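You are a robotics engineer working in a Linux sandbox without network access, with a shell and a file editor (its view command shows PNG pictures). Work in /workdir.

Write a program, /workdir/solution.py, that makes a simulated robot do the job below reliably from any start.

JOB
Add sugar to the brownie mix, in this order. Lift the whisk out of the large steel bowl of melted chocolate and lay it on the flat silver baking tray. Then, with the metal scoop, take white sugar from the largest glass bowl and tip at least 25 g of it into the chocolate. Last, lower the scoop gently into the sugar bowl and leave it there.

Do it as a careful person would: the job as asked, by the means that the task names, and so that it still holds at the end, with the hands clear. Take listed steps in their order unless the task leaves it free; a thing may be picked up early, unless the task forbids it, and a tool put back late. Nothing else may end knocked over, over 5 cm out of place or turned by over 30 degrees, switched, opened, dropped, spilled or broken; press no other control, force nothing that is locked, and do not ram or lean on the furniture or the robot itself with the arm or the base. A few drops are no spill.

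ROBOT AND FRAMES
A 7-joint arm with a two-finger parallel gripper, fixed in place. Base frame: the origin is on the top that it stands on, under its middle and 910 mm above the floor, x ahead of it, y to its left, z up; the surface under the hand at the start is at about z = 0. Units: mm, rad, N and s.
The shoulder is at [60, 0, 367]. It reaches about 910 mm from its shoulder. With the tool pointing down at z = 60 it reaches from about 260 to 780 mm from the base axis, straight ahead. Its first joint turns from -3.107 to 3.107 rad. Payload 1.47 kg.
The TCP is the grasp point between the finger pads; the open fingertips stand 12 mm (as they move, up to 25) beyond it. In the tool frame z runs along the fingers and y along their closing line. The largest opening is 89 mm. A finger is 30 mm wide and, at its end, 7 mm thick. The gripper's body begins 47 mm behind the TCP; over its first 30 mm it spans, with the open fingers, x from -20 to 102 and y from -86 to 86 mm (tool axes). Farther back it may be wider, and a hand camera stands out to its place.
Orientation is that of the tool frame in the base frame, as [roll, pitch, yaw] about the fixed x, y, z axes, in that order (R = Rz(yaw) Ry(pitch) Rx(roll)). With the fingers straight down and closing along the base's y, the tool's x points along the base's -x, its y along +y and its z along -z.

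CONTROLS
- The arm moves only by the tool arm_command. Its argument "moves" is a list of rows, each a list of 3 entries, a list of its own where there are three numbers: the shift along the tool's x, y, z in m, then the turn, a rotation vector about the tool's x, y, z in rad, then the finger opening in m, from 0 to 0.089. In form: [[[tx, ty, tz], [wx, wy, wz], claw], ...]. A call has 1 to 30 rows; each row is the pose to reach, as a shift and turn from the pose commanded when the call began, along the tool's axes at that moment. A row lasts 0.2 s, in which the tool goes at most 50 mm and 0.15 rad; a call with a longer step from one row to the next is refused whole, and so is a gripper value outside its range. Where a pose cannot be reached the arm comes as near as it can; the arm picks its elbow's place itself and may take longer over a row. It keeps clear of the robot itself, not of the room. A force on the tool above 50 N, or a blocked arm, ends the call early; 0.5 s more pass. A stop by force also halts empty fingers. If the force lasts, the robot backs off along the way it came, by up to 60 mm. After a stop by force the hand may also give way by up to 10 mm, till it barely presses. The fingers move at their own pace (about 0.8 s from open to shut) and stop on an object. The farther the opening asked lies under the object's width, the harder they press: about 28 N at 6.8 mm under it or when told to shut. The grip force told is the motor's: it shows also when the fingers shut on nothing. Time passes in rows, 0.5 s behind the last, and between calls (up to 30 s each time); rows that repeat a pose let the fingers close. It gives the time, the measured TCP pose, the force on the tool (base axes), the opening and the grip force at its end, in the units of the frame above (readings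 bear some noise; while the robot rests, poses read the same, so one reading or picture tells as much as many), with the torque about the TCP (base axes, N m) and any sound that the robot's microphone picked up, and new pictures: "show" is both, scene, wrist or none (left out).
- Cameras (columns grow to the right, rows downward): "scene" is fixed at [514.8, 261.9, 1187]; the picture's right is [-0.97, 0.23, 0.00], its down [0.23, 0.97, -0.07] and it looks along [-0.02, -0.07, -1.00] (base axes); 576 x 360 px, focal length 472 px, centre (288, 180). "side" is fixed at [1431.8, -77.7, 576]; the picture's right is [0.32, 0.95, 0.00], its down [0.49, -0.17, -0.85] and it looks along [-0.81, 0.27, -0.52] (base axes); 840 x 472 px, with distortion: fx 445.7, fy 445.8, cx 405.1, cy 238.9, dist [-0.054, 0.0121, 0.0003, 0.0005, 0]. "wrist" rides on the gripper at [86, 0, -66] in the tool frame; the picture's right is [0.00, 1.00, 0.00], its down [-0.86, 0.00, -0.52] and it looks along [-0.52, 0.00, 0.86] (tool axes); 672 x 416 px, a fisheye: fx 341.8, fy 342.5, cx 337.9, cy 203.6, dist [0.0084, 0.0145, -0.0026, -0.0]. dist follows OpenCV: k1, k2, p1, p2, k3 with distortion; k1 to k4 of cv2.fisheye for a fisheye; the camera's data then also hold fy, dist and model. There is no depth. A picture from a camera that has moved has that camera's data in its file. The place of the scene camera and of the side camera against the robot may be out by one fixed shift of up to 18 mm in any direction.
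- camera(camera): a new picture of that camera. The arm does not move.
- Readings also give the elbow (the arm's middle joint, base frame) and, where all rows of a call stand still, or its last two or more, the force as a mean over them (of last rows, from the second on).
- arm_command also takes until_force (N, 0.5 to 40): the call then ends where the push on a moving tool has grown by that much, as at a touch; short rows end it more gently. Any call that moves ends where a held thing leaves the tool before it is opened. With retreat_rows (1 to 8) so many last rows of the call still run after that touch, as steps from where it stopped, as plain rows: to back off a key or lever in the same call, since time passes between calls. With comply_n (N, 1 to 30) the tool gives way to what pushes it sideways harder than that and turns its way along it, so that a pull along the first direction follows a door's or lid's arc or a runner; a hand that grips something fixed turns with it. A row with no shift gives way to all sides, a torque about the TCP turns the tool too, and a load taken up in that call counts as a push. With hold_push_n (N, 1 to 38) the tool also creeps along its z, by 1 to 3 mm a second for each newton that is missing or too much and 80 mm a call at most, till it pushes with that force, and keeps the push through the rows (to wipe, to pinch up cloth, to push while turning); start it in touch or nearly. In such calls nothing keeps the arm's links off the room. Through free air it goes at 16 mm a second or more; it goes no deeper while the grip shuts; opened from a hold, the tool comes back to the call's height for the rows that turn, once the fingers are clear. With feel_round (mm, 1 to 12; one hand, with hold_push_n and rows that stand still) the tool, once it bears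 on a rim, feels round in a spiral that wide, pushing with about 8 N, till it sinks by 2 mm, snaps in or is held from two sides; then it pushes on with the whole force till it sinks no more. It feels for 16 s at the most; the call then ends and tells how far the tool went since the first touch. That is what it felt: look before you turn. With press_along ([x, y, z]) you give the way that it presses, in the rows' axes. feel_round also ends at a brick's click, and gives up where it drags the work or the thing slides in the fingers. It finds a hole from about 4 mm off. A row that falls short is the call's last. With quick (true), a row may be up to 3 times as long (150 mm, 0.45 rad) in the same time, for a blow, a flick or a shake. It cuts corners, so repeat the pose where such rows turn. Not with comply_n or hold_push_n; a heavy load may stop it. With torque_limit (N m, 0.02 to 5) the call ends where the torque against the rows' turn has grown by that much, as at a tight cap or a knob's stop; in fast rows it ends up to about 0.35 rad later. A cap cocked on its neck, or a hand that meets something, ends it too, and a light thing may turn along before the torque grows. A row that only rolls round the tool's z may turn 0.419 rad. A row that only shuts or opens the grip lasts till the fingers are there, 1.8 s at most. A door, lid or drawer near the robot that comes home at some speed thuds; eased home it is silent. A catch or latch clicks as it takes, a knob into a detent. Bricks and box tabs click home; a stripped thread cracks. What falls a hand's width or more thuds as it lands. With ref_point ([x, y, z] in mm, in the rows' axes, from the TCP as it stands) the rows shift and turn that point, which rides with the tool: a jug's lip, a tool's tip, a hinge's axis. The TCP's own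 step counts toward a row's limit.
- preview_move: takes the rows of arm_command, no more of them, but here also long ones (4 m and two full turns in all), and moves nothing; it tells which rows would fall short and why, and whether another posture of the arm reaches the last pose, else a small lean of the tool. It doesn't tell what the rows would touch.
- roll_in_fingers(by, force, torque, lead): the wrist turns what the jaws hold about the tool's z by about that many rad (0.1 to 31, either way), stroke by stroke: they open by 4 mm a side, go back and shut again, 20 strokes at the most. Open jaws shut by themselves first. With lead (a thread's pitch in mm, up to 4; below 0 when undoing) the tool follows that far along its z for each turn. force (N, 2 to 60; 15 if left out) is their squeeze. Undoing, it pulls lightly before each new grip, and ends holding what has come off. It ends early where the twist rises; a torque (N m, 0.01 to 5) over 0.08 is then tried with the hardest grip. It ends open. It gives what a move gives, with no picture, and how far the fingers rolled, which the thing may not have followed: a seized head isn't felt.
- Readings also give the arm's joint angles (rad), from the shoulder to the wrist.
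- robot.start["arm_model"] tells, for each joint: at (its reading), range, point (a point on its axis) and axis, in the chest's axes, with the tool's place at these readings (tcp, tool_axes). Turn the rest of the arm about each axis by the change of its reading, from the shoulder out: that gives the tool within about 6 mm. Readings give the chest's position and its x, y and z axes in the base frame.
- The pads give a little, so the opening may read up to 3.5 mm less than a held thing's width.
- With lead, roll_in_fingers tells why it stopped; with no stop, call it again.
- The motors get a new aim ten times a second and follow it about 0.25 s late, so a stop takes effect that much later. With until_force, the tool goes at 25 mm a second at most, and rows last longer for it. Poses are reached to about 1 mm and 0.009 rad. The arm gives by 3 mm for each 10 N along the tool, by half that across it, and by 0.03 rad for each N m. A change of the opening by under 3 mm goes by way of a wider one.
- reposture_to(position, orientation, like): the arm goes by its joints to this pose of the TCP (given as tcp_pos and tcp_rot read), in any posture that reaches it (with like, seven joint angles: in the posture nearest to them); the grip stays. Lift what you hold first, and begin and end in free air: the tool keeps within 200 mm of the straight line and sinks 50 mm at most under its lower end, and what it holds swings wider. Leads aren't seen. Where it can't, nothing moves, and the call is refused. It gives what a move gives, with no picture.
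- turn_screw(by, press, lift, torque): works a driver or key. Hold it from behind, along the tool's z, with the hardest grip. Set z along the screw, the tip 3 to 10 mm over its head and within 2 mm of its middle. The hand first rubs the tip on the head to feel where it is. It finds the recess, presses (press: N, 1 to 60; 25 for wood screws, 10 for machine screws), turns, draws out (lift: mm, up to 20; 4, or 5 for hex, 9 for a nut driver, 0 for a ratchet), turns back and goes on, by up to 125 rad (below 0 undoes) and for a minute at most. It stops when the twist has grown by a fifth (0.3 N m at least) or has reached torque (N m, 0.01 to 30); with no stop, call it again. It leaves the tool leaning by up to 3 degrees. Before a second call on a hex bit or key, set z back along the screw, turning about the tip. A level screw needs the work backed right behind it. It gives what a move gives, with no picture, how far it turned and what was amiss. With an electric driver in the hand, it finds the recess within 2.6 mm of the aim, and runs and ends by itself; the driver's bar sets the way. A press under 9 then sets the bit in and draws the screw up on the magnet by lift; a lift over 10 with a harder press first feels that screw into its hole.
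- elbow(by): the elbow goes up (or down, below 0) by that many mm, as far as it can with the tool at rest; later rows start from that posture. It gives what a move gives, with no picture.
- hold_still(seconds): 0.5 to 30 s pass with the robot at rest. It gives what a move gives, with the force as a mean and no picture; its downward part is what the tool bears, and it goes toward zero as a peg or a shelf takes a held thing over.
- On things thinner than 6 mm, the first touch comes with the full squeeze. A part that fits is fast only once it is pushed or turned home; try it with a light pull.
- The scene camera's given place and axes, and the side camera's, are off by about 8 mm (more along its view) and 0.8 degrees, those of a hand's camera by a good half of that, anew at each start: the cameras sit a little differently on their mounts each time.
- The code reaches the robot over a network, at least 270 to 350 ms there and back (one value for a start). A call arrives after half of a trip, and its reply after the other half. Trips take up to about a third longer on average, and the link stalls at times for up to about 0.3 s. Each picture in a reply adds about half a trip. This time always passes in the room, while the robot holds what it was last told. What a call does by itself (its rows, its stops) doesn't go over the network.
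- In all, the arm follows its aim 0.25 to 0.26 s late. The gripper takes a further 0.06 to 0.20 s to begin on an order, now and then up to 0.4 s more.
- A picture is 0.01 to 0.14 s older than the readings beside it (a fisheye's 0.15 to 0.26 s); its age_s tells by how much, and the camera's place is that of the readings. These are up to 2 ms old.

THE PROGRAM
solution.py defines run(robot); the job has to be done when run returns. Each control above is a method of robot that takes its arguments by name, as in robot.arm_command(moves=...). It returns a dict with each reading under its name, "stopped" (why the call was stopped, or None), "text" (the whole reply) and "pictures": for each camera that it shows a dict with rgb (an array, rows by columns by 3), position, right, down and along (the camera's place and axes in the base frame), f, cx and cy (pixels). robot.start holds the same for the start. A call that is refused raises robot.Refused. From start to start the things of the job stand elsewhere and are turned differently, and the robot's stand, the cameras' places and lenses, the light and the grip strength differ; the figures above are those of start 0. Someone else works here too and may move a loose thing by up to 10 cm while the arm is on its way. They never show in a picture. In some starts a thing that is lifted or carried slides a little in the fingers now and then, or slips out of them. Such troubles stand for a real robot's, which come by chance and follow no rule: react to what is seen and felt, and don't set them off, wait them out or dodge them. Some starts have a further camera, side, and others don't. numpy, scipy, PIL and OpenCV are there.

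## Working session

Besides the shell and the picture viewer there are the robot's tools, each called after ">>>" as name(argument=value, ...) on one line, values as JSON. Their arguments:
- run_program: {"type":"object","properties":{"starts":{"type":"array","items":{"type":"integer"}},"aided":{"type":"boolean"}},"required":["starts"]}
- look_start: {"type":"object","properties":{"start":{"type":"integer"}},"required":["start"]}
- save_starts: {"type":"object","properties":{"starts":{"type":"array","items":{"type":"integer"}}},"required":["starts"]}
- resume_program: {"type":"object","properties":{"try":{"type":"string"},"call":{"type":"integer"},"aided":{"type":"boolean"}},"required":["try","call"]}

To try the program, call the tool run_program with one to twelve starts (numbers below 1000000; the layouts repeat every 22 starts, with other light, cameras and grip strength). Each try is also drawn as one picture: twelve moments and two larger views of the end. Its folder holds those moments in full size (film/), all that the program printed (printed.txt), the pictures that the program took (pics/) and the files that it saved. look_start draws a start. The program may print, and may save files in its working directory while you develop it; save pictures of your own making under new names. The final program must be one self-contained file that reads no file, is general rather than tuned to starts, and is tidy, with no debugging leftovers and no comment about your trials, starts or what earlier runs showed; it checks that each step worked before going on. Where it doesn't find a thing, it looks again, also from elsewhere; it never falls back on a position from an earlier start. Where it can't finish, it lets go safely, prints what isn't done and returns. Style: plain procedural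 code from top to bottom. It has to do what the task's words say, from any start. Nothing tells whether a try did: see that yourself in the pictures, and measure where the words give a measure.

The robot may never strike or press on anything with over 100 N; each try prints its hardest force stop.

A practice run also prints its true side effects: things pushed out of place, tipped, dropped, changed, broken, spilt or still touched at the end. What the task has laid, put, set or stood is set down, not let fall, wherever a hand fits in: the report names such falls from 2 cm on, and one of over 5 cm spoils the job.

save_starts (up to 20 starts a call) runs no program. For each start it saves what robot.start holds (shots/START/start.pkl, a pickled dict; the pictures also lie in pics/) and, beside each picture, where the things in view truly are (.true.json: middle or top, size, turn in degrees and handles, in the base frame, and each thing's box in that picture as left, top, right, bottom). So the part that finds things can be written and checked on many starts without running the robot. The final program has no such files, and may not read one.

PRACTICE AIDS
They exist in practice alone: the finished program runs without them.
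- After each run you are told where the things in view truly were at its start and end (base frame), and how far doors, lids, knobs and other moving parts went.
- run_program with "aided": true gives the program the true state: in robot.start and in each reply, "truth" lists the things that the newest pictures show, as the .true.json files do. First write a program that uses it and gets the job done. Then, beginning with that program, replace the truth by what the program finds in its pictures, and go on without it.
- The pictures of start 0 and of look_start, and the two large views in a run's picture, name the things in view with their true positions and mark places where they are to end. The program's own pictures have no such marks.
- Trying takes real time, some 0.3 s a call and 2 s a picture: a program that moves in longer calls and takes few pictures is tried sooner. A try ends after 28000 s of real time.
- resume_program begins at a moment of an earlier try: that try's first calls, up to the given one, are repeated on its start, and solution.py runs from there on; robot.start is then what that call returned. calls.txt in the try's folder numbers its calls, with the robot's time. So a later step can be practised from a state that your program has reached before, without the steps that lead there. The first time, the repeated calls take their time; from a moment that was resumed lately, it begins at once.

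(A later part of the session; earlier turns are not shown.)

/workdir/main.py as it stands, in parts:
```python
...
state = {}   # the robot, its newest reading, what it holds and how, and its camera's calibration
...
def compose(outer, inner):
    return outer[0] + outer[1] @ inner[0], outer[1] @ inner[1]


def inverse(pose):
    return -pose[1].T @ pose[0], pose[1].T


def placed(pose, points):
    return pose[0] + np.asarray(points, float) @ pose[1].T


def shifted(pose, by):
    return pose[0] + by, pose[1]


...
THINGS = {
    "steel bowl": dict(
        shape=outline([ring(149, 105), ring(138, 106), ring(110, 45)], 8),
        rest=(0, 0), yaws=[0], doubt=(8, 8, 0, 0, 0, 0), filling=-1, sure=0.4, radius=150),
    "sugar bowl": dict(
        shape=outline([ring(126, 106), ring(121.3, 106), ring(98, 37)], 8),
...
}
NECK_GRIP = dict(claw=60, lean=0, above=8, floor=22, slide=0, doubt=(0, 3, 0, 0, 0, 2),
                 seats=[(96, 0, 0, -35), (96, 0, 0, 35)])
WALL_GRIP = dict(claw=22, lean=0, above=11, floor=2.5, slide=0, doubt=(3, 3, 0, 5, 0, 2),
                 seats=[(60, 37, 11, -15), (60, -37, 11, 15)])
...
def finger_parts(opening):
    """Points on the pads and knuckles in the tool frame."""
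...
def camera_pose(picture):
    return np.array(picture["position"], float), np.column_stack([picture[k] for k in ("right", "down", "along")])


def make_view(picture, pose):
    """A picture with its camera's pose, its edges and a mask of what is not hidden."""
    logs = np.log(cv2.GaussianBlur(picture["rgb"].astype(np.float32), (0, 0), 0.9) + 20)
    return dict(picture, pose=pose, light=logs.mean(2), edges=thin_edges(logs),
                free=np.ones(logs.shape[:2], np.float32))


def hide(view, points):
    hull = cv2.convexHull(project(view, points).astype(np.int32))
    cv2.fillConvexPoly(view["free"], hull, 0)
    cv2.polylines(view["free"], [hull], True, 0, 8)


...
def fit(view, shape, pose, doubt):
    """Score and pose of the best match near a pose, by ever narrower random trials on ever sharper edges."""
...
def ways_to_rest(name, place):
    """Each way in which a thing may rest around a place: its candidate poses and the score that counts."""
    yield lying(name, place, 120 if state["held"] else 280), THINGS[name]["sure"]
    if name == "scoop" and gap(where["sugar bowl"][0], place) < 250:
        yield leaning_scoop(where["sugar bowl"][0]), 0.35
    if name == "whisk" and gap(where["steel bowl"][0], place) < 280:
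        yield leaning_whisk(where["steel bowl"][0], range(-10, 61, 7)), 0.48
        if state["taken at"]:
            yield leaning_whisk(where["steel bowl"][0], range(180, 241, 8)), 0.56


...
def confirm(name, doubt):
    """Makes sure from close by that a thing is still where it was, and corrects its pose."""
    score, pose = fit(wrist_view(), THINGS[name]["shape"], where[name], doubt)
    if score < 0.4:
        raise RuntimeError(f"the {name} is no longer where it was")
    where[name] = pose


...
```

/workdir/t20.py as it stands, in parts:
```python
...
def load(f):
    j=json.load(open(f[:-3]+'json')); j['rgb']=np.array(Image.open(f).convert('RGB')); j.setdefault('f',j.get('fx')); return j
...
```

View /workdir/o21.png

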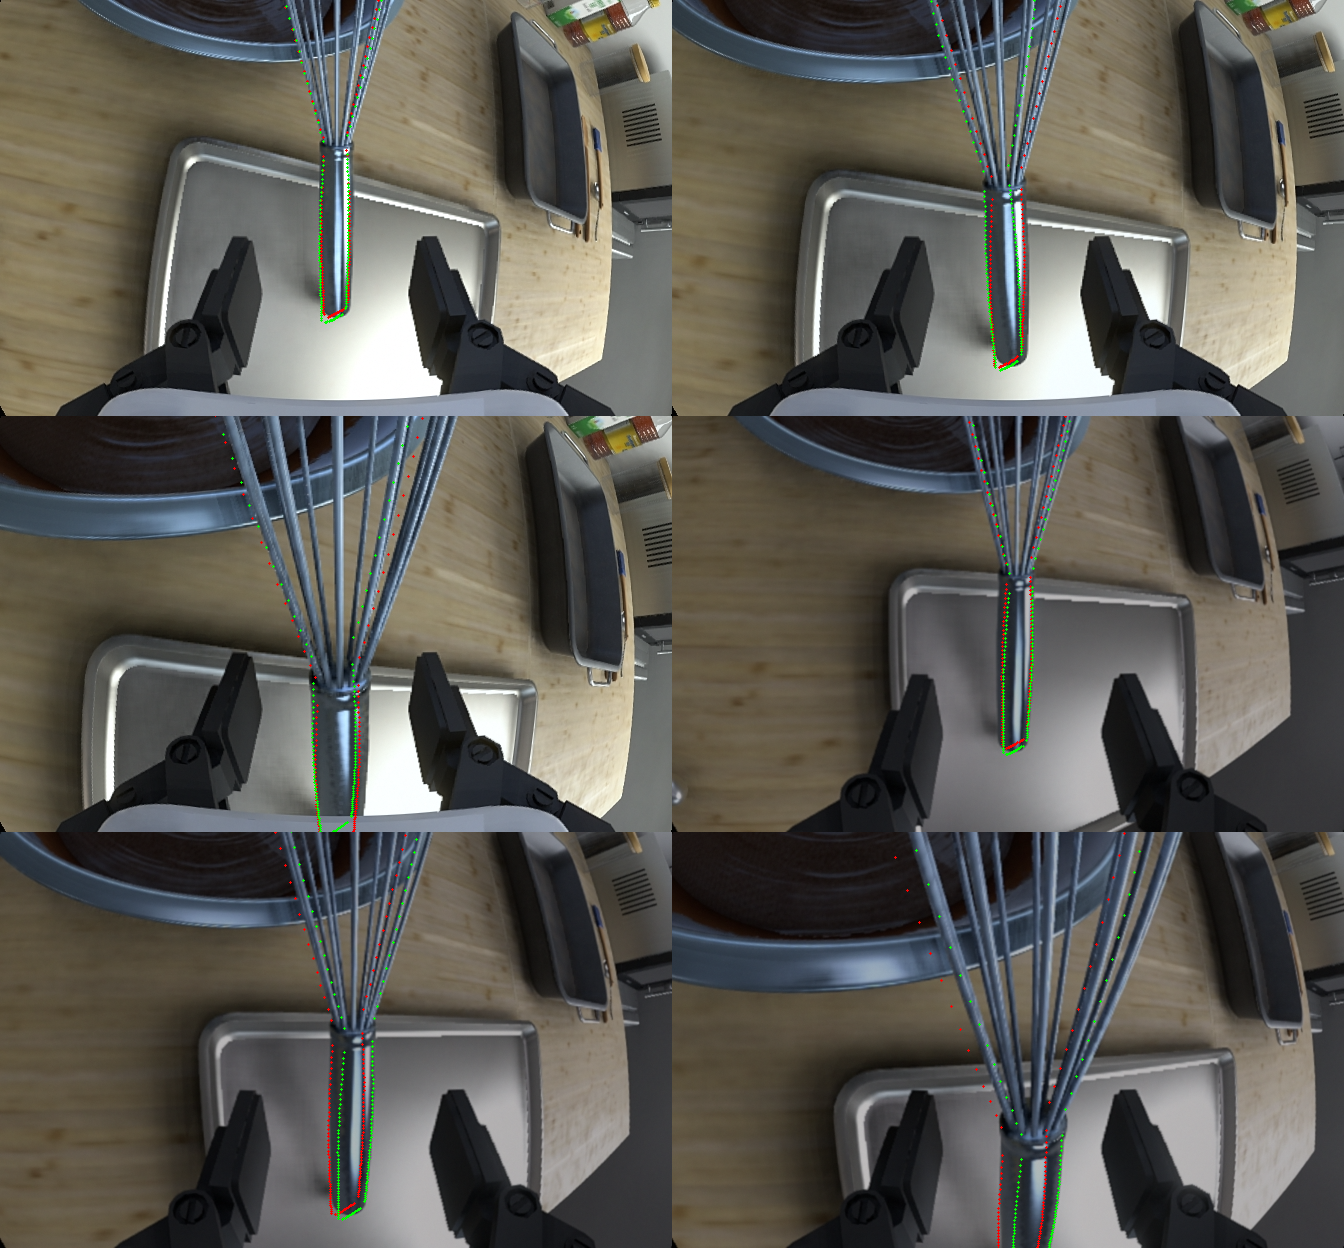

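View /workdir/runs/056_start5/film.png

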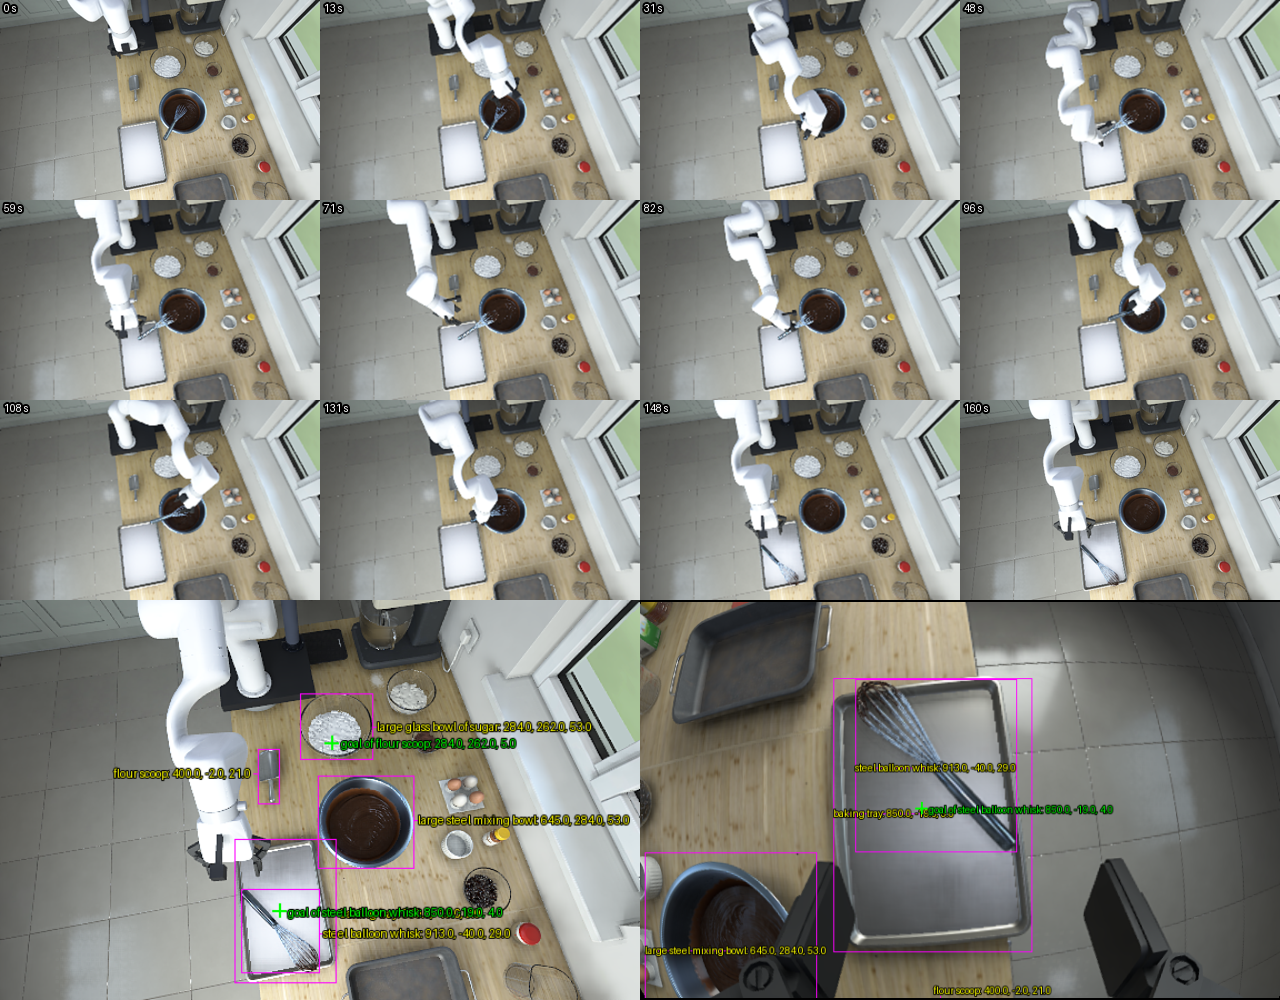

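```bash
cd /workdir; cat > t22.py <<'EOF'
import pickle, sys
from main import *
state['random'] = np.random.default_rng(0)
for doubt in [(0,3,0,0,0,2),(0,3,2,0,0,2),(2,3,3,0,0,2),(0,3,3,0,0,1)]:
  print(doubt)
  for run in ['056_start13', '056_start9', '056_start2', '056_start5']:
    data = pickle.load(open(f'runs/{run}/data.pkl','rb'))
    n=0; out=[]
    for e in data:
        if 'confirm' in e['tag'] and 'return_whisk' in e['tag']:
            p = e['pic']
            if n%3==0: w = e['where']['whisk']
            view = make_view(p, compose(camera_pose(p), e['merr']))
            view['tool'] = compose(camera_pose(p), inverse(e['mount']))
            for part in finger_parts(e['opening']): hide(view, placed(view['tool'], part))
            f = max(fit(view, THINGS['whisk']['shape'], shifted(w, w[1] @ d), doubt)[0] for d in ([0,45,0],[0,-45,0]))
            s, w = fit(view, THINGS['whisk']['shape'], w, doubt)
            t = e['T']['whisk']['c']
            out.append('%.2f/%.2f%s' % (s, f, np.round((placed(w,[115,0,0])-t) @ w[1]).astype(int)))
            n+=1
            if n==6: break
    print('  ', run, ' '.join(out))
EOF
python t22.py
```

```text
(0, 3, 0, 0, 0, 2)
   056_start13 0.52/0.01[-1  3  2] 0.48/0.01[-1  3  2] 0.36/0.36[-1  0  2] 0.51/0.02[-1  4  3] 0.45/0.02[-1  3  3] 0.38/0.38[-1  1  3]
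   056_start9 0.54/0.14[1 5 2] 0.53/0.22[1 5 2] 0.63/0.59[1 2 2]
   056_start2 0.49/0.04[0 3 2] 0.45/0.14[0 1 2] 0.50/0.50[0 1 2]
   056_start5 0.54/0.11[-2  4  5] 0.46/-0.00[-2  4  5] 0.59/0.48[-2  2  5]
(0, 3, 2, 0, 0, 2)
   056_start13 0.58/0.01[-1  5  6] 0.49/0.03[-1  4  5] 0.49/0.42[-1  0 -5] 0.56/0.02[-1  6  7] 0.51/0.01[-1  6  7] 0.44/0.45[-1  0 -4]
   056_start9 0.51/0.17[1 8 8] 0.52/0.23[1 4 0] 0.69/0.54[ 1  1 -2]
   056_start2 0.52/0.14[0 4 4] 0.51/0.15[0 3 4] 0.55/0.48[0 0 6]
   056_start5 0.54/0.15[-2  4  5] 0.46/0.00[-2  4  4] 0.58/0.46[-2  1  4]
(2, 3, 3, 0, 0, 2)
   056_start13 0.59/0.02[-1  5  6] 0.49/0.04[-2  4  4] 0.52/0.42[ 0 -1 -6] 0.56/0.02[-1  6  7] 0.51/0.14[-2  5  6] 0.48/0.17[ 2 -1 -4]
   056_start9 0.54/0.22[0 7 7] 0.47/0.25[-4  3  1] 0.66/0.56[-4  1  0]
   056_start2 0.52/0.17[0 4 4] 0.51/0.19[1 4 5] 0.61/0.52[6 3 9]
   056_start5 0.54/0.19[0 5 6] 0.47/0.13[0 5 6] 0.60/0.50[-1  2  5]
(0, 3, 3, 0, 0, 1)
   056_start13 0.59/0.01[-1  5  6] 0.49/0.11[-1  4  4] 0.50/0.39[-1 -1 -6] 0.56/0.02[-1  6  7] 0.51/0.10[-1  6  7] 0.47/0.37[-1 -2 -6]
   056_start9 0.53/0.05[1 8 8] 0.56/0.20[ 1  3 -2] 0.69/0.36[ 1  1 -2]
   056_start2 0.51/0.04[0 4 4] 0.51/0.16[0 3 4] 0.55/0.37[0 0 6]
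   056_start5 0.54/0.13[-2  4  5] 0.47/0.15[-2  4  4] 0.62/0.38[-2  0 -5]
```

```bash
cd /workdir; python - <<'EOF'
s=open('main.py').read()
s=s.replace('''NECK_GRIP = dict(claw=60, lean=0, above=8, floor=22, slide=0, doubt=(0, 3, 0, 0, 0, 2),
                 seats=[(96, 0, 0, -35), (96, 0, 0, 35)])
WALL_GRIP''','''# For a tool whose handle is out of reach: the whisk by its neck, the scoop by a side wall.
NECK_GRIP = dict(claw=60, lean=0, above=8, floor=22, slide=0, doubt=(0, 3, 2, 0, 0, 2),
                 seats=[(96, 0, 0, -35), (96, 0, 0, 35)])
WALL_GRIP''')
s=s.replace('''    if score < 0.4:
        raise RuntimeError(f"the {name} is no longer''','''    if score < 0.35:
        raise RuntimeError(f"the {name} is no longer''')
s=s.replace("range(180, 241, 8)), 0.56","range(180, 241, 8)), 0.58")
open('main.py','w').write(s)
EOF
diff main.py main_v4.py; grep -l "not in the fingers" runs/*/printed.txt | while read f; do echo $f $(grep "not in the fingers" $f | sort | uniq -c | tr '\n' ' ') $(tail -1 $f | cut -c1-50); done; ls runs | wc -l; head -20 x[5-9].py x1[0-3].py | cut -c1-160 | head -150
```

```text
163,164c163
< # For a tool whose handle is out of reach: the whisk by its neck, the scoop by a side wall.
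< NECK_GRIP = dict(claw=60, lean=0, above=8, floor=22, slide=0, doubt=(0, 3, 2, 0, 0, 2),
---
> NECK_GRIP = dict(claw=60, lean=0, above=8, floor=22, slide=0, doubt=(0, 3, 0, 0, 0, 2),
587c586
<             yield leaning_whisk(where["steel bowl"][0], range(180, 241, 8)), 0.58
---
>             yield leaning_whisk(where["steel bowl"][0], range(180, 241, 8)), 0.56
676c675
<     if score < 0.35:
---
>     if score < 0.4:
runs/027_start20/printed.txt 1 Trouble: the whisk is not in the fingers Done: about 53 g of sugar went into the chocolate.
runs/027_start25/printed.txt 1 Trouble: the whisk is not in the fingers Done: about 45 g of sugar went into the chocolate.
runs/027_start28/printed.txt 1 Trouble: the scoop is not in the fingers Done: about 62 g of sugar went into the chocolate.
runs/027_start32/printed.txt 2 Trouble: the scoop is not in the fingers Done: about 65 g of sugar went into the chocolate.
runs/027_start34/printed.txt 1 Trouble: the whisk is not in the fingers Done: about 74 g of sugar went into the chocolate.
runs/028_start105/printed.txt 1 Trouble: the scoop is not in the fingers Done: about 72 g of sugar went into the chocolate.
runs/028_start107/printed.txt 1 Trouble: the whisk is not in the fingers Done: about 61 g of sugar went into the chocolate.
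runs/047_start5/printed.txt 1 Trouble: the scoop is not in the fingers VARIANT low slow sweep tip [-26. 54. 75.] real 1
runs/051_start117/printed.txt 1 Trouble: the whisk is not in the fingers Done: about 69 g of sugar went into the chocolate.
runs/051_start119/printed.txt 1 Trouble: the whisk is not in the fingers Not done: laying the whisk on the tray; tipping 25
runs/056_start5/printed.txt 1 Trouble: the whisk is not in the fingers True
141
==> x5.py <==
VERBOSE = False
def run(robot):
    _truth(robot.start); begin(Proxy(robot))
    su, st = D['T']['sugar bowl']['c'], D['T']['steel bowl']['c']
    f = open('log.txt', 'w')
    def go(tag, poses, **k):
        try: move(poses, **k)
        except RuntimeError as e: pass
        short = [l for l in state['reading']['text'].split('\n') if 'reach' in l]
        print(tag, np.round(state['reading']['joint angles'], 2).tolist(), short[0][40:] if short else '', file=f, flush=True)
    pl = st - 30 * heading(from_shoulder(st)[0])
    for b in (0, -30, -60, -90, -120):
      for roll in (-8, 8):
        state['hold'] = (np.array([0, 0, 4.]), FINGERS_DOWN @ attitude(0, 0, rad(roll)))
        print('==', b, roll, file=f)
        try:
            travel(scoop_way(su, [HOVER], b)[0])
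        except Exception as e:
            print('travel', e, file=f); continue
        if opening() > 30: set_fingers(18)

==> x6.py <==
VERBOSE = False
def layout(robot):
    return min(range(22), key=lambda s: np.linalg.norm(np.array(pickle.load(open(f'/workdir/shots/{s}/start.pkl','rb'))['tcp_pos']) - robot.start['tcp_pos']))
def _flush(tag):
    if tag == 'leave_scoop': print('t=%.0f r=%.0f' % (state['reading']['clock'], time.time() - D['t0']), ' '.join(LINE))
_move0 = move
def move(poses, step=40, turn=0.12, touch=None):
    if D.get('slow') and (step, turn) == (20, 0.12): step, turn = 12, .06
    r = _move0(poses, step, turn, touch)
    q = state['reading']['joint angles']
    if 'reach' in state['reading']['text'] or abs(q[2]) > 1.2: LINE.append('q%s' % np.round(np.array(q) * 10))
    return r
_run1 = run
def run(robot):
    global POUR
    if int(abs(robot.start['tcp_pos'][0]) * 10) % 2:
        D['slow'] = True; POUR = [(40, 140, 0), (0, 105, 20), (-20, 85, 45), (-20, 85, 70), (-20, 95, 95)]
    LINE.append('LOW' if D.get('slow') else 'HIGH')
    _run1(robot)

==> x7.py <==
def run(robot):
    blank(robot, 109, 'scoop', -7)
    np.set_printoptions(precision=2)
    global note
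    n0 = note
    def note(r): n0(r); print(np.array(r['joint angles']), tool()[0], 'short' if 'reach' in r['text'] else '')
    travel(hovering(where['sugar bowl'][0]))

==> x8.py <==
VERBOSE = False
_flush = lambda tag: None
def run(robot):
    _truth(robot.start); begin(Proxy(robot))
    locate('tray'); locate('steel bowl')
    succeeds(take_scoop, 4)
    dig()
    out = np.array([420., -400, 0])
    for b in (30, 0, -25): carry(hovering(np.array([60., 0, 0]) + 440 * heading(rad(b))))
    carry(hovering(out))
    move(scoop_way(out, POUR, UPRIGHT), step=20, turn=.12); rest(1.5); move(scoop_way(out, POUR[-2::-1] + [HOVER], UPRIGHT), step=20, turn=.1)
    let_go(); rest(2); print('A', state['reading']['clock'])
    succeeds(move_whisk, 4); succeeds(take_scoop, 4)
    hover(where["sugar bowl"][0]); e = weight(10); dig(); hover(where["steel bowl"][0]); print('load', weight(10) - e)
    locate("steel bowl", hover); print('B', state['reading']['clock'], len(D['data']))
    pickle.dump(D['data'], open('data.pkl', 'wb'))

==> x9.py <==
VERBOSE = False
_flush = lambda tag: None
def W(z, u=-30, end=95): return [(40, max(z, 140) + 10, 0), (0, max(z, 120), 20), (u, z, 45), (u, z, 70), (u, z, end)]
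def run(robot):
    global POUR
    restore(robot, '034_start4', 41); state['reading'] = robot.hold_still(seconds=.5)
    v = open('/workdir/variant.txt').read().strip(); T = []
    def timed(f, *a, **k):
        t = time.time(); f(*a, **k); T.append('%.0f' % (time.time() - t))
    top = tool()
    if v == 'back':
        place = where['sugar bowl'][0]; carry(hovering(place))
        way = scoop_way(place, [(30,150,-10),(0,115,20),(-10,80,45),(-10,70,70),(0,75,92)], OUTWARD)
        timed(move, way, step=12, turn=.06); rest(1); move(way[-2::-1], step=20, turn=.1)
    else:
        o = dict(z=140, u=-30, end=95, step=20, turn=.12, wait=1.5, side=0); o.update(eval('dict(%s)' % v))
        POUR = W(o['z'], o['u'], o['end'])
        b = where['steel bowl'][0]; where['steel bowl'] = shifted(where['steel bowl'], -o['side'] * heading(from_shoulder(b)[0]))
        way = plan_pour()
        timed(move, way[:1], step=12, turn=0.06)

==> x10.py <==
VERBOSE = False
_flush = lambda tag: None
def run(robot):
    global POUR
    import os
    lines = open('/workdir/variant.txt').read().strip().split('\n')
    n = int(os.path.basename(os.getcwd()).split('_')[0]) if os.path.basename(os.getcwd())[:3].isdigit() else None
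    print(os.getcwd())
    v = lines[0]
    try: open('/workdir/variant.txt', 'w').write('\n'.join(lines[1:] or lines))
    except Exception as e: print('cannot write', e)
    o = dict(s=108, z=140, u=-30, end=95, step=20, turn=.12, wait=1.5, side=0, back=1, pre=0, bstep=20, bturn=.1); o.update(eval('dict(%s)' % v))
    blank(robot, o['s'], 'scoop'); see_hold(); see_hold()
    T = []
    def timed(f, *a, **k):
        t = time.time(); f(*a, **k); T.append('%.0f' % (time.time() - t))
    z, u = o['z'], o['u']
    POUR = [(40, max(z, 140) + 10, 0), (0, max(z, 120), 20), (u, z, 45), (u, z, 70), (u, z, o['end'])]
    b = where['steel bowl'][0]; where['steel bowl'] = shifted(where['steel bowl'], -o['side'] * heading(from_shoulder(b)[0]))
    way = plan_pour(); top = hovering(b)

==> x11.py <==
VERBOSE = False
_flush = lambda tag: None
def fixed(z, u=-30): return [(40, 150, 0), (0, max(z, 120), 20), (u, z, 45), (u, z, 70), (u, z, 95)]
VARIANTS = [
 ('high slow', fixed(140), 10, .05, 0),
 ('low slow sweep', [(40, 150, 0), (60, 110, 20), (50, 75, 32), (-50, 75, 55), (-60, 75, 70), (-60, 75, 95)], 10, .05, 0),
 ('low fast', fixed(75), 25, .14, 0),
 ('low slow side', fixed(75), 10, .05, 50),
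]
def run(robot):
    global POUR
    import os
    s = int(os.getcwd().split('start')[-1])
    name, POUR, step, turn, side = VARIANTS[s % 4]
    begin(robot)
    assert succeeds(move_whisk, 3)
    def fill():
        if not state['held']: take_scoop()
        state['tare'] = 0; dig(); hover(where['steel bowl'][0]); locate('steel bowl', hover)
    assert succeeds(fill, 3)

==> x12.py <==
VERBOSE = False
_flush = lambda tag: None
def run(robot):
    global POUR
    blank(robot, 108, 'scoop'); see_hold(); see_hold()
    T = []
    def timed(f, *a, **k):
        t = time.time(); f(*a, **k); T.append('%.0f' % (time.time() - t))
    POUR = [(40, 150, 0), (0, 140, 20), (-30, 140, 45), (-30, 140, 68), (-30, 140, 105)]
    way = plan_pour()
    timed(move, way[:1], step=12, turn=0.06)
    timed(move, way[1:4], step=25, turn=.14)
    for k in range(4):
```

```bash
cd /workdir; awk 'length>120' main.py; cp main.py main_v5.py; cp main.py solution.py; python -m pyflakes solution.py 2>&1 | head
```

```text
python3.13: No module named pyflakes
```

>>> run_program(starts=[124,125,126,127,128,129,130,131,132,133,134,135])

```text
start 124: the program ran to its end; ended at 245 s after 93 calls; force stops 0; side effects: none; picture: runs/057_start124/film.png
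truly, at the start (base frame, mm): steel balloon whisk middle [648.0, 279.0, 90.0], turned 140.0 degrees; baking sheet top [802.0, 30.0, 4.0], turned 0.0 degrees; flour scoop middle [331.0, -36.0, 21.0], turned -52.0 degrees; large glass bowl of sugar middle [272.0, 243.0, 53.0], turned -93.0 degrees; large steel mixing bowl middle [597.0, 333.0, 53.0], turned 0.0 degrees; sugar bowl top [272.0, 243.0, 5.0], turned -93.0 degrees; stand mixer speed dial middle [-47.0, 690.0, 288.0], turned to 0.0 degrees (shut 0.0, open 120.0); glass bowl of flour middle [132.0, 620.0, 43.0], turned 0.0 degrees; small glass bowl of cocoa middle [327.0, 635.0, 28.0], turned 0.0 degrees; stand mixer head middle [-120.0, 616.0, 286.0], turned to -0.0 degrees (shut 0.0, open 50.0); stand mixer plug middle [65.0, 788.0, 180.0], turned 0.0 degrees; mixer bowl middle [-102.0, 535.0, 116.0], turned 0.0 degrees
truly, at the end (base frame, mm): steel balloon whisk middle [795.0, 29.0, 29.0], turned 26.0 degrees; baking sheet top [802.0, 30.0, 4.0], turned 0.0 degrees; flour scoop middle [247.0, 273.0, 78.0], turned 139.0 degrees; large glass bowl of sugar middle [272.0, 243.0, 53.0], turned -93.0 degrees; large steel mixing bowl middle [597.0, 333.0, 53.0], turned 0.0 degrees; sugar bowl top [272.0, 243.0, 5.0], turned -93.0 degrees; small glass bowl of cocoa middle [327.0, 635.0, 28.0], turned 0.0 degrees; glass bowl of flour middle [132.0, 620.0, 43.0], turned 0.0 degrees
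truly, parts that move: stand mixer speed dial turns from 0 (shut) to 120 (open) degrees: 0 at the start, 0 to 0 on the way, 0 at the end; stand mixer head turns from 0 (shut) to 50 (open) degrees: -0 at the start, -0 to -0 on the way, -0 at the end; right bench cupboard door turns from 0 (shut) to 108 (open) degrees: 0 at the start, 0 to 0 on the way, 0 at the end; top left bench unit drawer slides from 0 (shut) to 475 (open) mm: 0 at the start, 0 to 0 on the way, 0 at the end; left bench cupboard door turns from 0 (shut) to 108 (open) degrees: 0 at the start, 0 to 0 on the way, 0 at the end
Done: about 55 g of sugar went into the chocolate.

start 125: the program ran to its end; ended at 248 s after 94 calls; force stops 0; side effects: none; picture: runs/057_start125/film.png
truly, at the start (base frame, mm): steel balloon whisk middle [696.0, 245.0, 90.0], turned 140.0 degrees; baking sheet top [845.0, -66.0, 4.0], turned 2.0 degrees; flour scoop middle [373.0, 3.0, 21.0], turned -179.0 degrees; large glass bowl of sugar middle [329.0, 269.0, 53.0], turned 177.0 degrees; large steel mixing bowl middle [645.0, 299.0, 53.0], turned 0.0 degrees; sugar bowl top [329.0, 269.0, 5.0], turned 177.0 degrees
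truly, at the end (base frame, mm): steel balloon whisk middle [840.0, -66.0, 29.0], turned 28.0 degrees; baking sheet top [845.0, -66.0, 4.0], turned 2.0 degrees; flour scoop middle [307.0, 299.0, 78.0], turned 134.0 degrees; large glass bowl of sugar middle [329.0, 269.0, 53.0], turned 177.0 degrees; large steel mixing bowl middle [645.0, 299.0, 53.0], turned 0.0 degrees; sugar bowl top [329.0, 269.0, 5.0], turned 177.0 degrees; small glass bowl of cocoa middle [375.0, 601.0, 28.0], turned 0.0 degrees; glass bowl of flour middle [180.0, 586.0, 43.0], turned 0.0 degrees; egg middle [560.0, 581.0, 39.0], turned -1.0 degrees; egg middle [620.0, 581.0, 39.0], turned 1.0 degrees; egg middle [560.0, 640.0, 39.0], turned 0.0 degrees
truly, parts that move: right bench cupboard door turns from 0 (shut) to 108 (open) degrees: 0 at the start, 0 to 0 on the way, 0 at the end; top left bench unit drawer slides from 0 (shut) to 475 (open) mm: 0 at the start, 0 to 0 on the way, 0 at the end; second left bench unit drawer slides from 0 (shut) to 475 (open) mm: 0 at the start, 0 to 0 on the way, 0 at the end; stand mixer beater turns from 0 (shut) to 180 (open) degrees: 0 at the start, 0 to 0 on the way, 0 at the end; stand mixer speed dial turns from 0 (shut) to 120 (open) degrees: 0 at the start, 0 to 0 on the way, 0 at the end; stand mixer head turns from 0 (shut) to 50 (open) degrees: -0 at the start, -0 to -0 on the way, -0 at the end
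Done: about 58 g of sugar went into the chocolate.

start 126: the program ran to its end; ended at 243 s after 94 calls; force stops 0; side effects: none; picture: runs/057_start126/film.png
truly, at the start (base frame, mm): steel balloon whisk middle [705.0, 229.0, 90.0], turned 140.0 degrees; baking sheet top [858.0, -20.0, 4.0], turned 0.0 degrees; flour scoop middle [500.0, -9.0, 21.0], turned 179.0 degrees; large glass bowl of sugar middle [328.0, 263.0, 53.0], turned -169.0 degrees; large steel mixing bowl middle [654.0, 283.0, 53.0], turned 0.0 degrees; sugar bowl top [328.0, 263.0, 5.0], turned -169.0 degrees
truly, at the end (base frame, mm): steel balloon whisk middle [855.0, -22.0, 29.0], turned 26.0 degrees; baking sheet top [858.0, -20.0, 4.0], turned 0.0 degrees; flour scoop middle [304.0, 294.0, 78.0], turned 134.0 degrees; large glass bowl of sugar middle [328.0, 263.0, 53.0], turned -169.0 degrees; large steel mixing bowl middle [654.0, 283.0, 53.0], turned 0.0 degrees; sugar bowl top [328.0, 263.0, 5.0], turned -169.0 degrees; small glass bowl of cocoa middle [383.0, 585.0, 28.0], turned 0.0 degrees; glass bowl of flour middle [188.0, 570.0, 43.0], turned 0.0 degrees; egg middle [610.0, 581.0, 39.0], turned -1.0 degrees
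truly, parts that move: right bench cupboard door turns from 0 (shut) to 108 (open) degrees: 0 at the start, 0 to 0 on the way, 0 at the end; left bench cupboard door turns from 0 (shut) to 108 (open) degrees: 0 at the start, 0 to 0 on the way, 0 at the end; stand mixer beater turns from 0 (shut) to 180 (open) degrees: 0 at the start, 0 to 0 on the way, 0 at the end; stand mixer speed dial turns from 0 (shut) to 120 (open) degrees: 0 at the start, 0 to 0 on the way, 0 at the end; stand mixer head turns from 0 (shut) to 50 (open) degrees: -0 at the start, -0 to -0 on the way, -0 at the end
Done: about 57 g of sugar went into the chocolate.

start 127: the program ran to its end; ended at 256 s after 99 calls; force stops 0; side effects: none; picture: runs/057_start127/film.png
truly, at the start (base frame, mm): steel balloon whisk middle [729.0, 279.0, 90.0], turned 140.0 degrees; baking sheet top [883.0, 30.0, 4.0], turned 0.0 degrees; flour scoop middle [434.0, -14.0, 21.0], turned -39.0 degrees; large glass bowl of sugar middle [272.0, 302.0, 53.0], turned -96.0 degrees; large steel mixing bowl middle [678.0, 333.0, 53.0], turned 0.0 degrees; sugar bowl top [272.0, 302.0, 5.0], turned -96.0 degrees
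truly, at the end (base frame, mm): steel balloon whisk middle [881.0, 29.0, 29.0], turned 26.0 degrees; baking sheet top [883.0, 30.0, 4.0], turned 0.0 degrees; flour scoop middle [245.0, 328.0, 78.0], turned 144.0 degrees; large glass bowl of sugar middle [272.0, 302.0, 53.0], turned -96.0 degrees; large steel mixing bowl middle [678.0, 333.0, 53.0], turned 0.0 degrees; sugar bowl top [272.0, 302.0, 5.0], turned -96.0 degrees; glass bowl of flour middle [213.0, 620.0, 43.0], turned 0.0 degrees; small glass bowl of cocoa middle [408.0, 635.0, 28.0], turned 0.0 degrees; stand mixer beater middle [-120.0, 535.0, 131.0], turned to 0.0 degrees (shut 0.0, open 180.0); mixer bowl middle [-102.0, 535.0, 116.0], turned 0.0 degrees
truly, parts that move: right bench cupboard door turns from 0 (shut) to 108 (open) degrees: 0 at the start, 0 to 0 on the way, 0 at the end; left bench cupboard door turns from 0 (shut) to 108 (open) degrees: 0 at the start, 0 to 0 on the way, 0 at the end; stand mixer beater turns from 0 (shut) to 180 (open) degrees: 0 at the start, 0 to 0 on the way, 0 at the end; stand mixer head turns from 0 (shut) to 50 (open) degrees: -0 at the start, -0 to -0 on the way, -0 at the end; stand mixer speed dial turns from 0 (shut) to 120 (open) degrees: 0 at the start, 0 to 0 on the way, 0 at the end; top left bench unit drawer slides from 0 (shut) to 475 (open) mm: 0 at the start, 0 to 0 on the way, 0 at the end; kitchen scale tare button slides from 0 (shut) to 2 (open) mm: -0 at the start, -0 to -0 on the way, -0 at the end
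Done: about 56 g of sugar went into the chocolate.

start 128: the program ran to its end; ended at 245 s after 96 calls; force stops 0; side effects: none; picture: runs/057_start128/film.png
truly, at the start (base frame, mm): steel balloon whisk middle [729.0, 279.0, 90.0], turned 140.0 degrees; baking sheet top [882.0, 30.0, 4.0], turned 0.0 degrees; flour scoop middle [413.0, 6.0, 21.0], turned -17.0 degrees; large glass bowl of sugar middle [297.0, 315.0, 53.0], turned -104.0 degrees; large steel mixing bowl middle [678.0, 333.0, 53.0], turned 0.0 degrees; sugar bowl top [297.0, 315.0, 5.0], turned -104.0 degrees
truly, at the end (base frame, mm): steel balloon whisk middle [879.0, 27.0, 29.0], turned 25.0 degrees; baking sheet top [882.0, 30.0, 4.0], turned 0.0 degrees; flour scoop middle [268.0, 339.0, 78.0], turned 143.0 degrees; large glass bowl of sugar middle [297.0, 315.0, 53.0], turned -104.0 degrees; large steel mixing bowl middle [678.0, 333.0, 53.0], turned 0.0 degrees; sugar bowl top [297.0, 315.0, 5.0], turned -104.0 degrees; glass bowl of flour middle [212.0, 620.0, 43.0], turned 0.0 degrees; small glass bowl of cocoa middle [407.0, 635.0, 28.0], turned 0.0 degrees; stand mixer beater middle [-120.0, 535.0, 131.0], turned to 0.0 degrees (shut 0.0, open 180.0); mixer bowl middle [-102.0, 535.0, 116.0], turned 0.0 degrees; egg middle [560.0, 631.0, 39.0], turned -1.0 degrees
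truly, parts that move: right bench cupboard door turns from 0 (shut) to 108 (open) degrees: 0 at the start, 0 to 0 on the way, 0 at the end; left bench cupboard door turns from 0 (shut) to 108 (open) degrees: 0 at the start, 0 to 0 on the way, 0 at the end; top left bench unit drawer slides from 0 (shut) to 475 (open) mm: 0 at the start, 0 to 0 on the way, 0 at the end; kitchen scale tare button slides from 0 (shut) to 2 (open) mm: -0 at the start, -0 to -0 on the way, -0 at the end; stand mixer head turns from 0 (shut) to 50 (open) degrees: -0 at the start, -0 to -0 on the way, -0 at the end; stand mixer beater turns from 0 (shut) to 180 (open) degrees: 0 at the start, 0 to 0 on the way, 0 at the end
Done: about 64 g of sugar went into the chocolate.

start 129: the program ran to its end; ended at 244 s after 93 calls; force stops 0; side effects: spilled 4 ml or g; something was spilt; picture: runs/057_start129/film.png
truly, at the start (base frame, mm): steel balloon whisk middle [704.0, 279.0, 90.0], turned 140.0 degrees; baking sheet top [858.0, 30.0, 4.0], turned 0.0 degrees; flour scoop middle [495.0, 28.0, 21.0], turned 31.0 degrees; large glass bowl of sugar middle [307.0, 304.0, 53.0], turned -67.0 degrees; large steel mixing bowl middle [653.0, 333.0, 53.0], turned 0.0 degrees; sugar bowl top [307.0, 304.0, 5.0], turned -67.0 degrees; stand mixer head middle [-70.0, 616.0, 286.0], turned to -0.0 degrees (shut 0.0, open 50.0); stand mixer speed dial middle [3.0, 690.0, 288.0], turned to 0.0 degrees (shut 0.0, open 120.0); glass bowl of flour middle [188.0, 620.0, 43.0], turned 0.0 degrees; stand mixer beater middle [-70.0, 535.0, 131.0], turned to 0.0 degrees (shut 0.0, open 180.0); mixer bowl middle [-52.0, 535.0, 116.0], turned 0.0 degrees; stand mixer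 plug middle [115.0, 788.0, 180.0], turned 0.0 degrees
truly, at the end (base frame, mm): steel balloon whisk middle [855.0, 18.0, 28.0], turned 23.0 degrees; baking sheet top [858.0, 30.0, 4.0], turned 0.0 degrees; flour scoop middle [278.0, 331.0, 79.0], turned 141.0 degrees; large glass bowl of sugar middle [307.0, 304.0, 53.0], turned -67.0 degrees; large steel mixing bowl middle [653.0, 333.0, 53.0], turned 0.0 degrees; sugar bowl top [307.0, 304.0, 5.0], turned -67.0 degrees; glass bowl of flour middle [188.0, 620.0, 43.0], turned 0.0 degrees; small glass bowl of cocoa middle [383.0, 635.0, 28.0], turned 0.0 degrees; stand mixer beater middle [-70.0, 535.0, 131.0], turned to 0.0 degrees (shut 0.0, open 180.0); mixer bowl middle [-52.0, 535.0, 116.0], turned 0.0 degrees
truly, parts that move: stand mixer head turns from 0 (shut) to 50 (open) degrees: -0 at the start, -0 to -0 on the way, -0 at the end; stand mixer speed dial turns from 0 (shut) to 120 (open) degrees: 0 at the start, 0 to 0 on the way, 0 at the end; stand mixer beater turns from 0 (shut) to 180 (open) degrees: 0 at the start, 0 to 0 on the way, 0 at the end; left bench cupboard door turns from 0 (shut) to 108 (open) degrees: 0 at the start, 0 to 0 on the way, 0 at the end; top left bench unit drawer slides from 0 (shut) to 475 (open) mm: 0 at the start, 0 to 0 on the way, 0 at the end; kitchen scale tare button slides from 0 (shut) to 2 (open) mm: -0 at the start, -0 to -0 on the way, -0 at the end
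Done: about 56 g of sugar went into the chocolate.

start 130: the program ran to its end; ended at 325 s after 136 calls; force stops 0; side effects: none; picture: runs/057_start130/film.png
truly, at the start (base frame, mm): steel balloon whisk middle [696.0, 241.0, 90.0], turned 140.0 degrees; baking sheet top [850.0, -8.0, 4.0], turned 0.0 degrees; flour scoop middle [436.0, -16.0, 21.0], turned -6.0 degrees; large glass bowl of sugar middle [350.0, 192.0, 53.0], turned 0.0 degrees; large steel mixing bowl middle [645.0, 295.0, 53.0], turned 0.0 degrees; sugar bowl top [350.0, 192.0, 5.0], turned 0.0 degrees
truly, at the end (base frame, mm): steel balloon whisk middle [838.0, 15.0, 28.0], turned 31.0 degrees; baking sheet top [850.0, -8.0, 4.0], turned 0.0 degrees; flour scoop middle [331.0, 223.0, 77.0], turned 123.0 degrees; large glass bowl of sugar middle [350.0, 192.0, 53.0], turned 0.0 degrees; large steel mixing bowl middle [645.0, 295.0, 53.0], turned 0.0 degrees; sugar bowl top [350.0, 192.0, 5.0], turned 0.0 degrees; small glass bowl of cocoa middle [375.0, 597.0, 28.0], turned 0.0 degrees; glass bowl of flour middle [180.0, 582.0, 43.0], turned 0.0 degrees
truly, parts that move: right bench cupboard door turns from 0 (shut) to 108 (open) degrees: 0 at the start, 0 to 0 on the way, 0 at the end; left bench cupboard door turns from 0 (shut) to 108 (open) degrees: 0 at the start, 0 to 0 on the way, 0 at the end; top left bench unit drawer slides from 0 (shut) to 475 (open) mm: 0 at the start, 0 to 0 on the way, 0 at the end; kitchen scale tare button slides from 0 (shut) to 2 (open) mm: -0 at the start, -0 to -0 on the way, -0 at the end
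Trouble: the whisk is not in the fingers
Trouble: the scoop is not in the fingers
Done: about 52 g of sugar went into the chocolate.

start 131: the program ran to its end; ended at 277 s after 112 calls; force stops 0; side effects: none; picture: runs/057_start131/film.png
truly, at the start (base frame, mm): steel balloon whisk middle [670.0, 279.0, 90.0], turned 140.0 degrees; baking sheet top [824.0, 30.0, 4.0], turned 0.0 degrees; flour scoop middle [357.0, -63.0, 21.0], turned -161.0 degrees; large glass bowl of sugar middle [265.0, 275.0, 53.0], turned 29.0 degrees; large steel mixing bowl middle [619.0, 333.0, 53.0], turned 0.0 degrees; sugar bowl top [265.0, 275.0, 5.0], turned 29.0 degrees
truly, at the end (base frame, mm): steel balloon whisk middle [815.0, 27.0, 29.0], turned 26.0 degrees; baking sheet top [824.0, 30.0, 4.0], turned 0.0 degrees; flour scoop middle [234.0, 297.0, 79.0], turned 143.0 degrees; large glass bowl of sugar middle [265.0, 275.0, 53.0], turned 29.0 degrees; large steel mixing bowl middle [619.0, 333.0, 53.0], turned 0.0 degrees; sugar bowl top [265.0, 275.0, 5.0], turned 29.0 degrees; glass bowl of flour middle [154.0, 620.0, 43.0], turned 0.0 degrees; small glass bowl of cocoa middle [349.0, 635.0, 28.0], turned 0.0 degrees; stand mixer beater middle [-120.0, 535.0, 131.0], turned to 0.0 degrees (shut 0.0, open 180.0); mixer bowl middle [-102.0, 535.0, 116.0], turned 0.0 degrees
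truly, parts that move: right bench cupboard door turns from 0 (shut) to 108 (open) degrees: 0 at the start, 0 to 0 on the way, 0 at the end; top left bench unit drawer slides from 0 (shut) to 475 (open) mm: 0 at the start, 0 to 0 on the way, 0 at the end; stand mixer beater turns from 0 (shut) to 180 (open) degrees: 0 at the start, 0 to 0 on the way, 0 at the end; stand mixer head turns from 0 (shut) to 50 (open) degrees: -0 at the start, -0 to -0 on the way, -0 at the end; stand mixer speed dial turns from 0 (shut) to 120 (open) degrees: 0 at the start, 0 to 0 on the way, 0 at the end; kitchen scale tare button slides from 0 (shut) to 2 (open) mm: -0 at the start, -0 to -0 on the way, -0 at the end
Trouble: the scoop is not in the fingers
Done: about 62 g of sugar went into the chocolate.

start 132: the program ran to its end; ended at 259 s after 109 calls; force stops 0; side effects: none; picture: runs/057_start132/film.png
truly, at the start (base frame, mm): steel balloon whisk middle [733.0, 229.0, 90.0], turned 140.0 degrees; baking sheet top [886.0, -20.0, 4.0], turned 0.0 degrees; flour scoop middle [381.0, -51.0, 21.0], turned 174.0 degrees; large glass bowl of sugar middle [278.0, 157.0, 53.0], turned 95.0 degrees; large steel mixing bowl middle [682.0, 283.0, 53.0], turned 0.0 degrees; sugar bowl top [278.0, 157.0, 5.0], turned 95.0 degrees; stand mixer speed dial middle [-47.0, 640.0, 288.0], turned to 0.0 degrees (shut 0.0, open 120.0); glass bowl of flour middle [216.0, 570.0, 43.0], turned 0.0 degrees; stand mixer head middle [-120.0, 566.0, 286.0], turned to -0.0 degrees (shut 0.0, open 50.0)
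truly, at the end (base frame, mm): steel balloon whisk middle [892.0, -30.0, 28.0], turned 23.0 degrees; baking sheet top [886.0, -20.0, 4.0], turned 0.0 degrees; flour scoop middle [259.0, 187.0, 79.0], turned 125.0 degrees; large glass bowl of sugar middle [278.0, 157.0, 53.0], turned 95.0 degrees; large steel mixing bowl middle [682.0, 283.0, 53.0], turned 0.0 degrees; sugar bowl top [278.0, 157.0, 5.0], turned 95.0 degrees; glass bowl of flour middle [216.0, 570.0, 43.0], turned 0.0 degrees
truly, parts that move: stand mixer speed dial turns from 0 (shut) to 120 (open) degrees: 0 at the start, 0 to 0 on the way, 0 at the end; stand mixer head turns from 0 (shut) to 50 (open) degrees: -0 at the start, -0 to -0 on the way, -0 at the end; right bench cupboard door turns from 0 (shut) to 108 (open) degrees: 0 at the start, 0 to 0 on the way, 0 at the end; top left bench unit drawer slides from 0 (shut) to 475 (open) mm: 0 at the start, 0 to 0 on the way, 0 at the end; left bench cupboard door turns from 0 (shut) to 108 (open) degrees: 0 at the start, 0 to 0 on the way, 0 at the end; stand mixer beater turns from 0 (shut) to 180 (open) degrees: 0 at the start, 0 to 0 on the way, 0 at the end; second left bench unit drawer slides from 0 (shut) to 475 (open) mm: 0 at the start, 0 to 0 on the way, 0 at the end
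Trouble: the scoop is no longer where it was
Done: about 61 g of sugar went into the chocolate.

start 133: the program ran to its end; ended at 272 s after 112 calls; force stops 0; side effects: none; picture: runs/057_start133/film.png
truly, at the start (base frame, mm): steel balloon whisk middle [650.0, 279.0, 90.0], turned 140.0 degrees; baking sheet top [804.0, 30.0, 4.0], turned 0.0 degrees; flour scoop middle [471.0, -27.0, 21.0], turned 37.0 degrees; large glass bowl of sugar middle [271.0, 246.0, 53.0], turned -89.0 degrees; large steel mixing bowl middle [599.0, 333.0, 53.0], turned 0.0 degrees; sugar bowl top [271.0, 246.0, 5.0], turned -89.0 degrees
truly, at the end (base frame, mm): steel balloon whisk middle [808.0, 32.0, 29.0], turned 26.0 degrees; baking sheet top [804.0, 30.0, 4.0], turned 0.0 degrees; flour scoop middle [247.0, 275.0, 78.0], turned 140.0 degrees; large glass bowl of sugar middle [271.0, 246.0, 53.0], turned -89.0 degrees; large steel mixing bowl middle [599.0, 333.0, 53.0], turned 0.0 degrees; sugar bowl top [271.0, 246.0, 5.0], turned -89.0 degrees; glass bowl of flour middle [134.0, 620.0, 43.0], turned 0.0 degrees; small glass bowl of cocoa middle [329.0, 635.0, 28.0], turned 0.0 degrees
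truly, parts that move: left bench cupboard door turns from 0 (shut) to 108 (open) degrees: 0 at the start, 0 to 0 on the way, 0 at the end; stand mixer beater turns from 0 (shut) to 180 (open) degrees: 0 at the start, 0 to 0 on the way, 0 at the end; top left bench unit drawer slides from 0 (shut) to 475 (open) mm: 0 at the start, 0 to 0 on the way, 0 at the end; stand mixer head turns from 0 (shut) to 50 (open) degrees: -0 at the start, -0 to -0 on the way, -0 at the end
Trouble: the scoop is not in the fingers
Done: about 71 g of sugar went into the chocolate.

start 134: the program ran to its end; ended at 359 s after 155 calls; force stops 0; side effects: none; picture: runs/057_start134/film.png
truly, at the start (base frame, mm): steel balloon whisk middle [643.0, 279.0, 90.0], turned 140.0 degrees; baking sheet top [797.0, 30.0, 4.0], turned 0.0 degrees; flour scoop middle [432.0, -20.0, 21.0], turned 5.0 degrees; large glass bowl of sugar middle [297.0, 230.0, 53.0], turned 0.0 degrees; large steel mixing bowl middle [592.0, 333.0, 53.0], turned 0.0 degrees; sugar bowl top [297.0, 230.0, 5.0], turned 0.0 degrees
truly, at the end (base frame, mm): steel balloon whisk middle [796.0, 24.0, 28.0], turned 25.0 degrees; baking sheet top [797.0, 30.0, 4.0], turned 0.0 degrees; flour scoop middle [272.0, 257.0, 78.0], turned 134.0 degrees; large glass bowl of sugar middle [297.0, 230.0, 53.0], turned 0.0 degrees; large steel mixing bowl middle [592.0, 333.0, 53.0], turned 0.0 degrees; sugar bowl top [297.0, 230.0, 5.0], turned 0.0 degrees; small glass bowl of cocoa middle [322.0, 635.0, 28.0], turned 0.0 degrees; glass bowl of flour middle [127.0, 620.0, 43.0], turned 0.0 degrees
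truly, parts that move: kitchen scale tare button slides from 0 (shut) to 2 (open) mm: -0 at the start, -0 to -0 on the way, -0 at the end; stand mixer beater turns from 0 (shut) to 180 (open) degrees: 0 at the start, 0 to 0 on the way, 0 at the end
Trouble: the whisk is not in the fingers
Trouble: the scoop is no longer where it was
Trouble: the scoop is not in the fingers
Done: about 47 g of sugar went into the chocolate.

start 135: the program ran to its end; ended at 292 s after 126 calls; force stops 0; side effects: none; picture: runs/057_start135/film.png
truly, at the start (base frame, mm): steel balloon whisk middle [702.0, 279.0, 90.0], turned 140.0 degrees; baking sheet top [855.0, 30.0, 4.0], turned 0.0 degrees; flour scoop middle [396.0, 7.0, 21.0], turned 159.0 degrees; large glass bowl of sugar middle [355.0, 230.0, 53.0], turned 0.0 degrees; large steel mixing bowl middle [651.0, 333.0, 53.0], turned 0.0 degrees; sugar bowl top [355.0, 230.0, 5.0], turned 0.0 degrees
truly, at the end (base frame, mm): steel balloon whisk middle [858.0, 21.0, 28.0], turned 23.0 degrees; baking sheet top [855.0, 30.0, 4.0], turned 0.0 degrees; flour scoop middle [336.0, 262.0, 77.0], turned 127.0 degrees; large glass bowl of sugar middle [355.0, 230.0, 53.0], turned 0.0 degrees; large steel mixing bowl middle [651.0, 333.0, 53.0], turned 0.0 degrees; sugar bowl top [355.0, 230.0, 5.0], turned 0.0 degrees; small glass bowl of cocoa middle [380.0, 635.0, 28.0], turned 0.0 degrees; glass bowl of flour middle [185.0, 620.0, 43.0], turned 0.0 degrees
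truly, parts that move: right bench cupboard door turns from 0 (shut) to 108 (open) degrees: 0 at the start, 0 to 0 on the way, 0 at the end; top left bench unit drawer slides from 0 (shut) to 475 (open) mm: 0 at the start, 0 to 0 on the way, 0 at the end; stand mixer beater turns from 0 (shut) to 180 (open) degrees: 0 at the start, 0 to 0 on the way, 0 at the end
Trouble: the scoop is no longer where it was
Done: about 63 g of sugar went into the chocolate.
```

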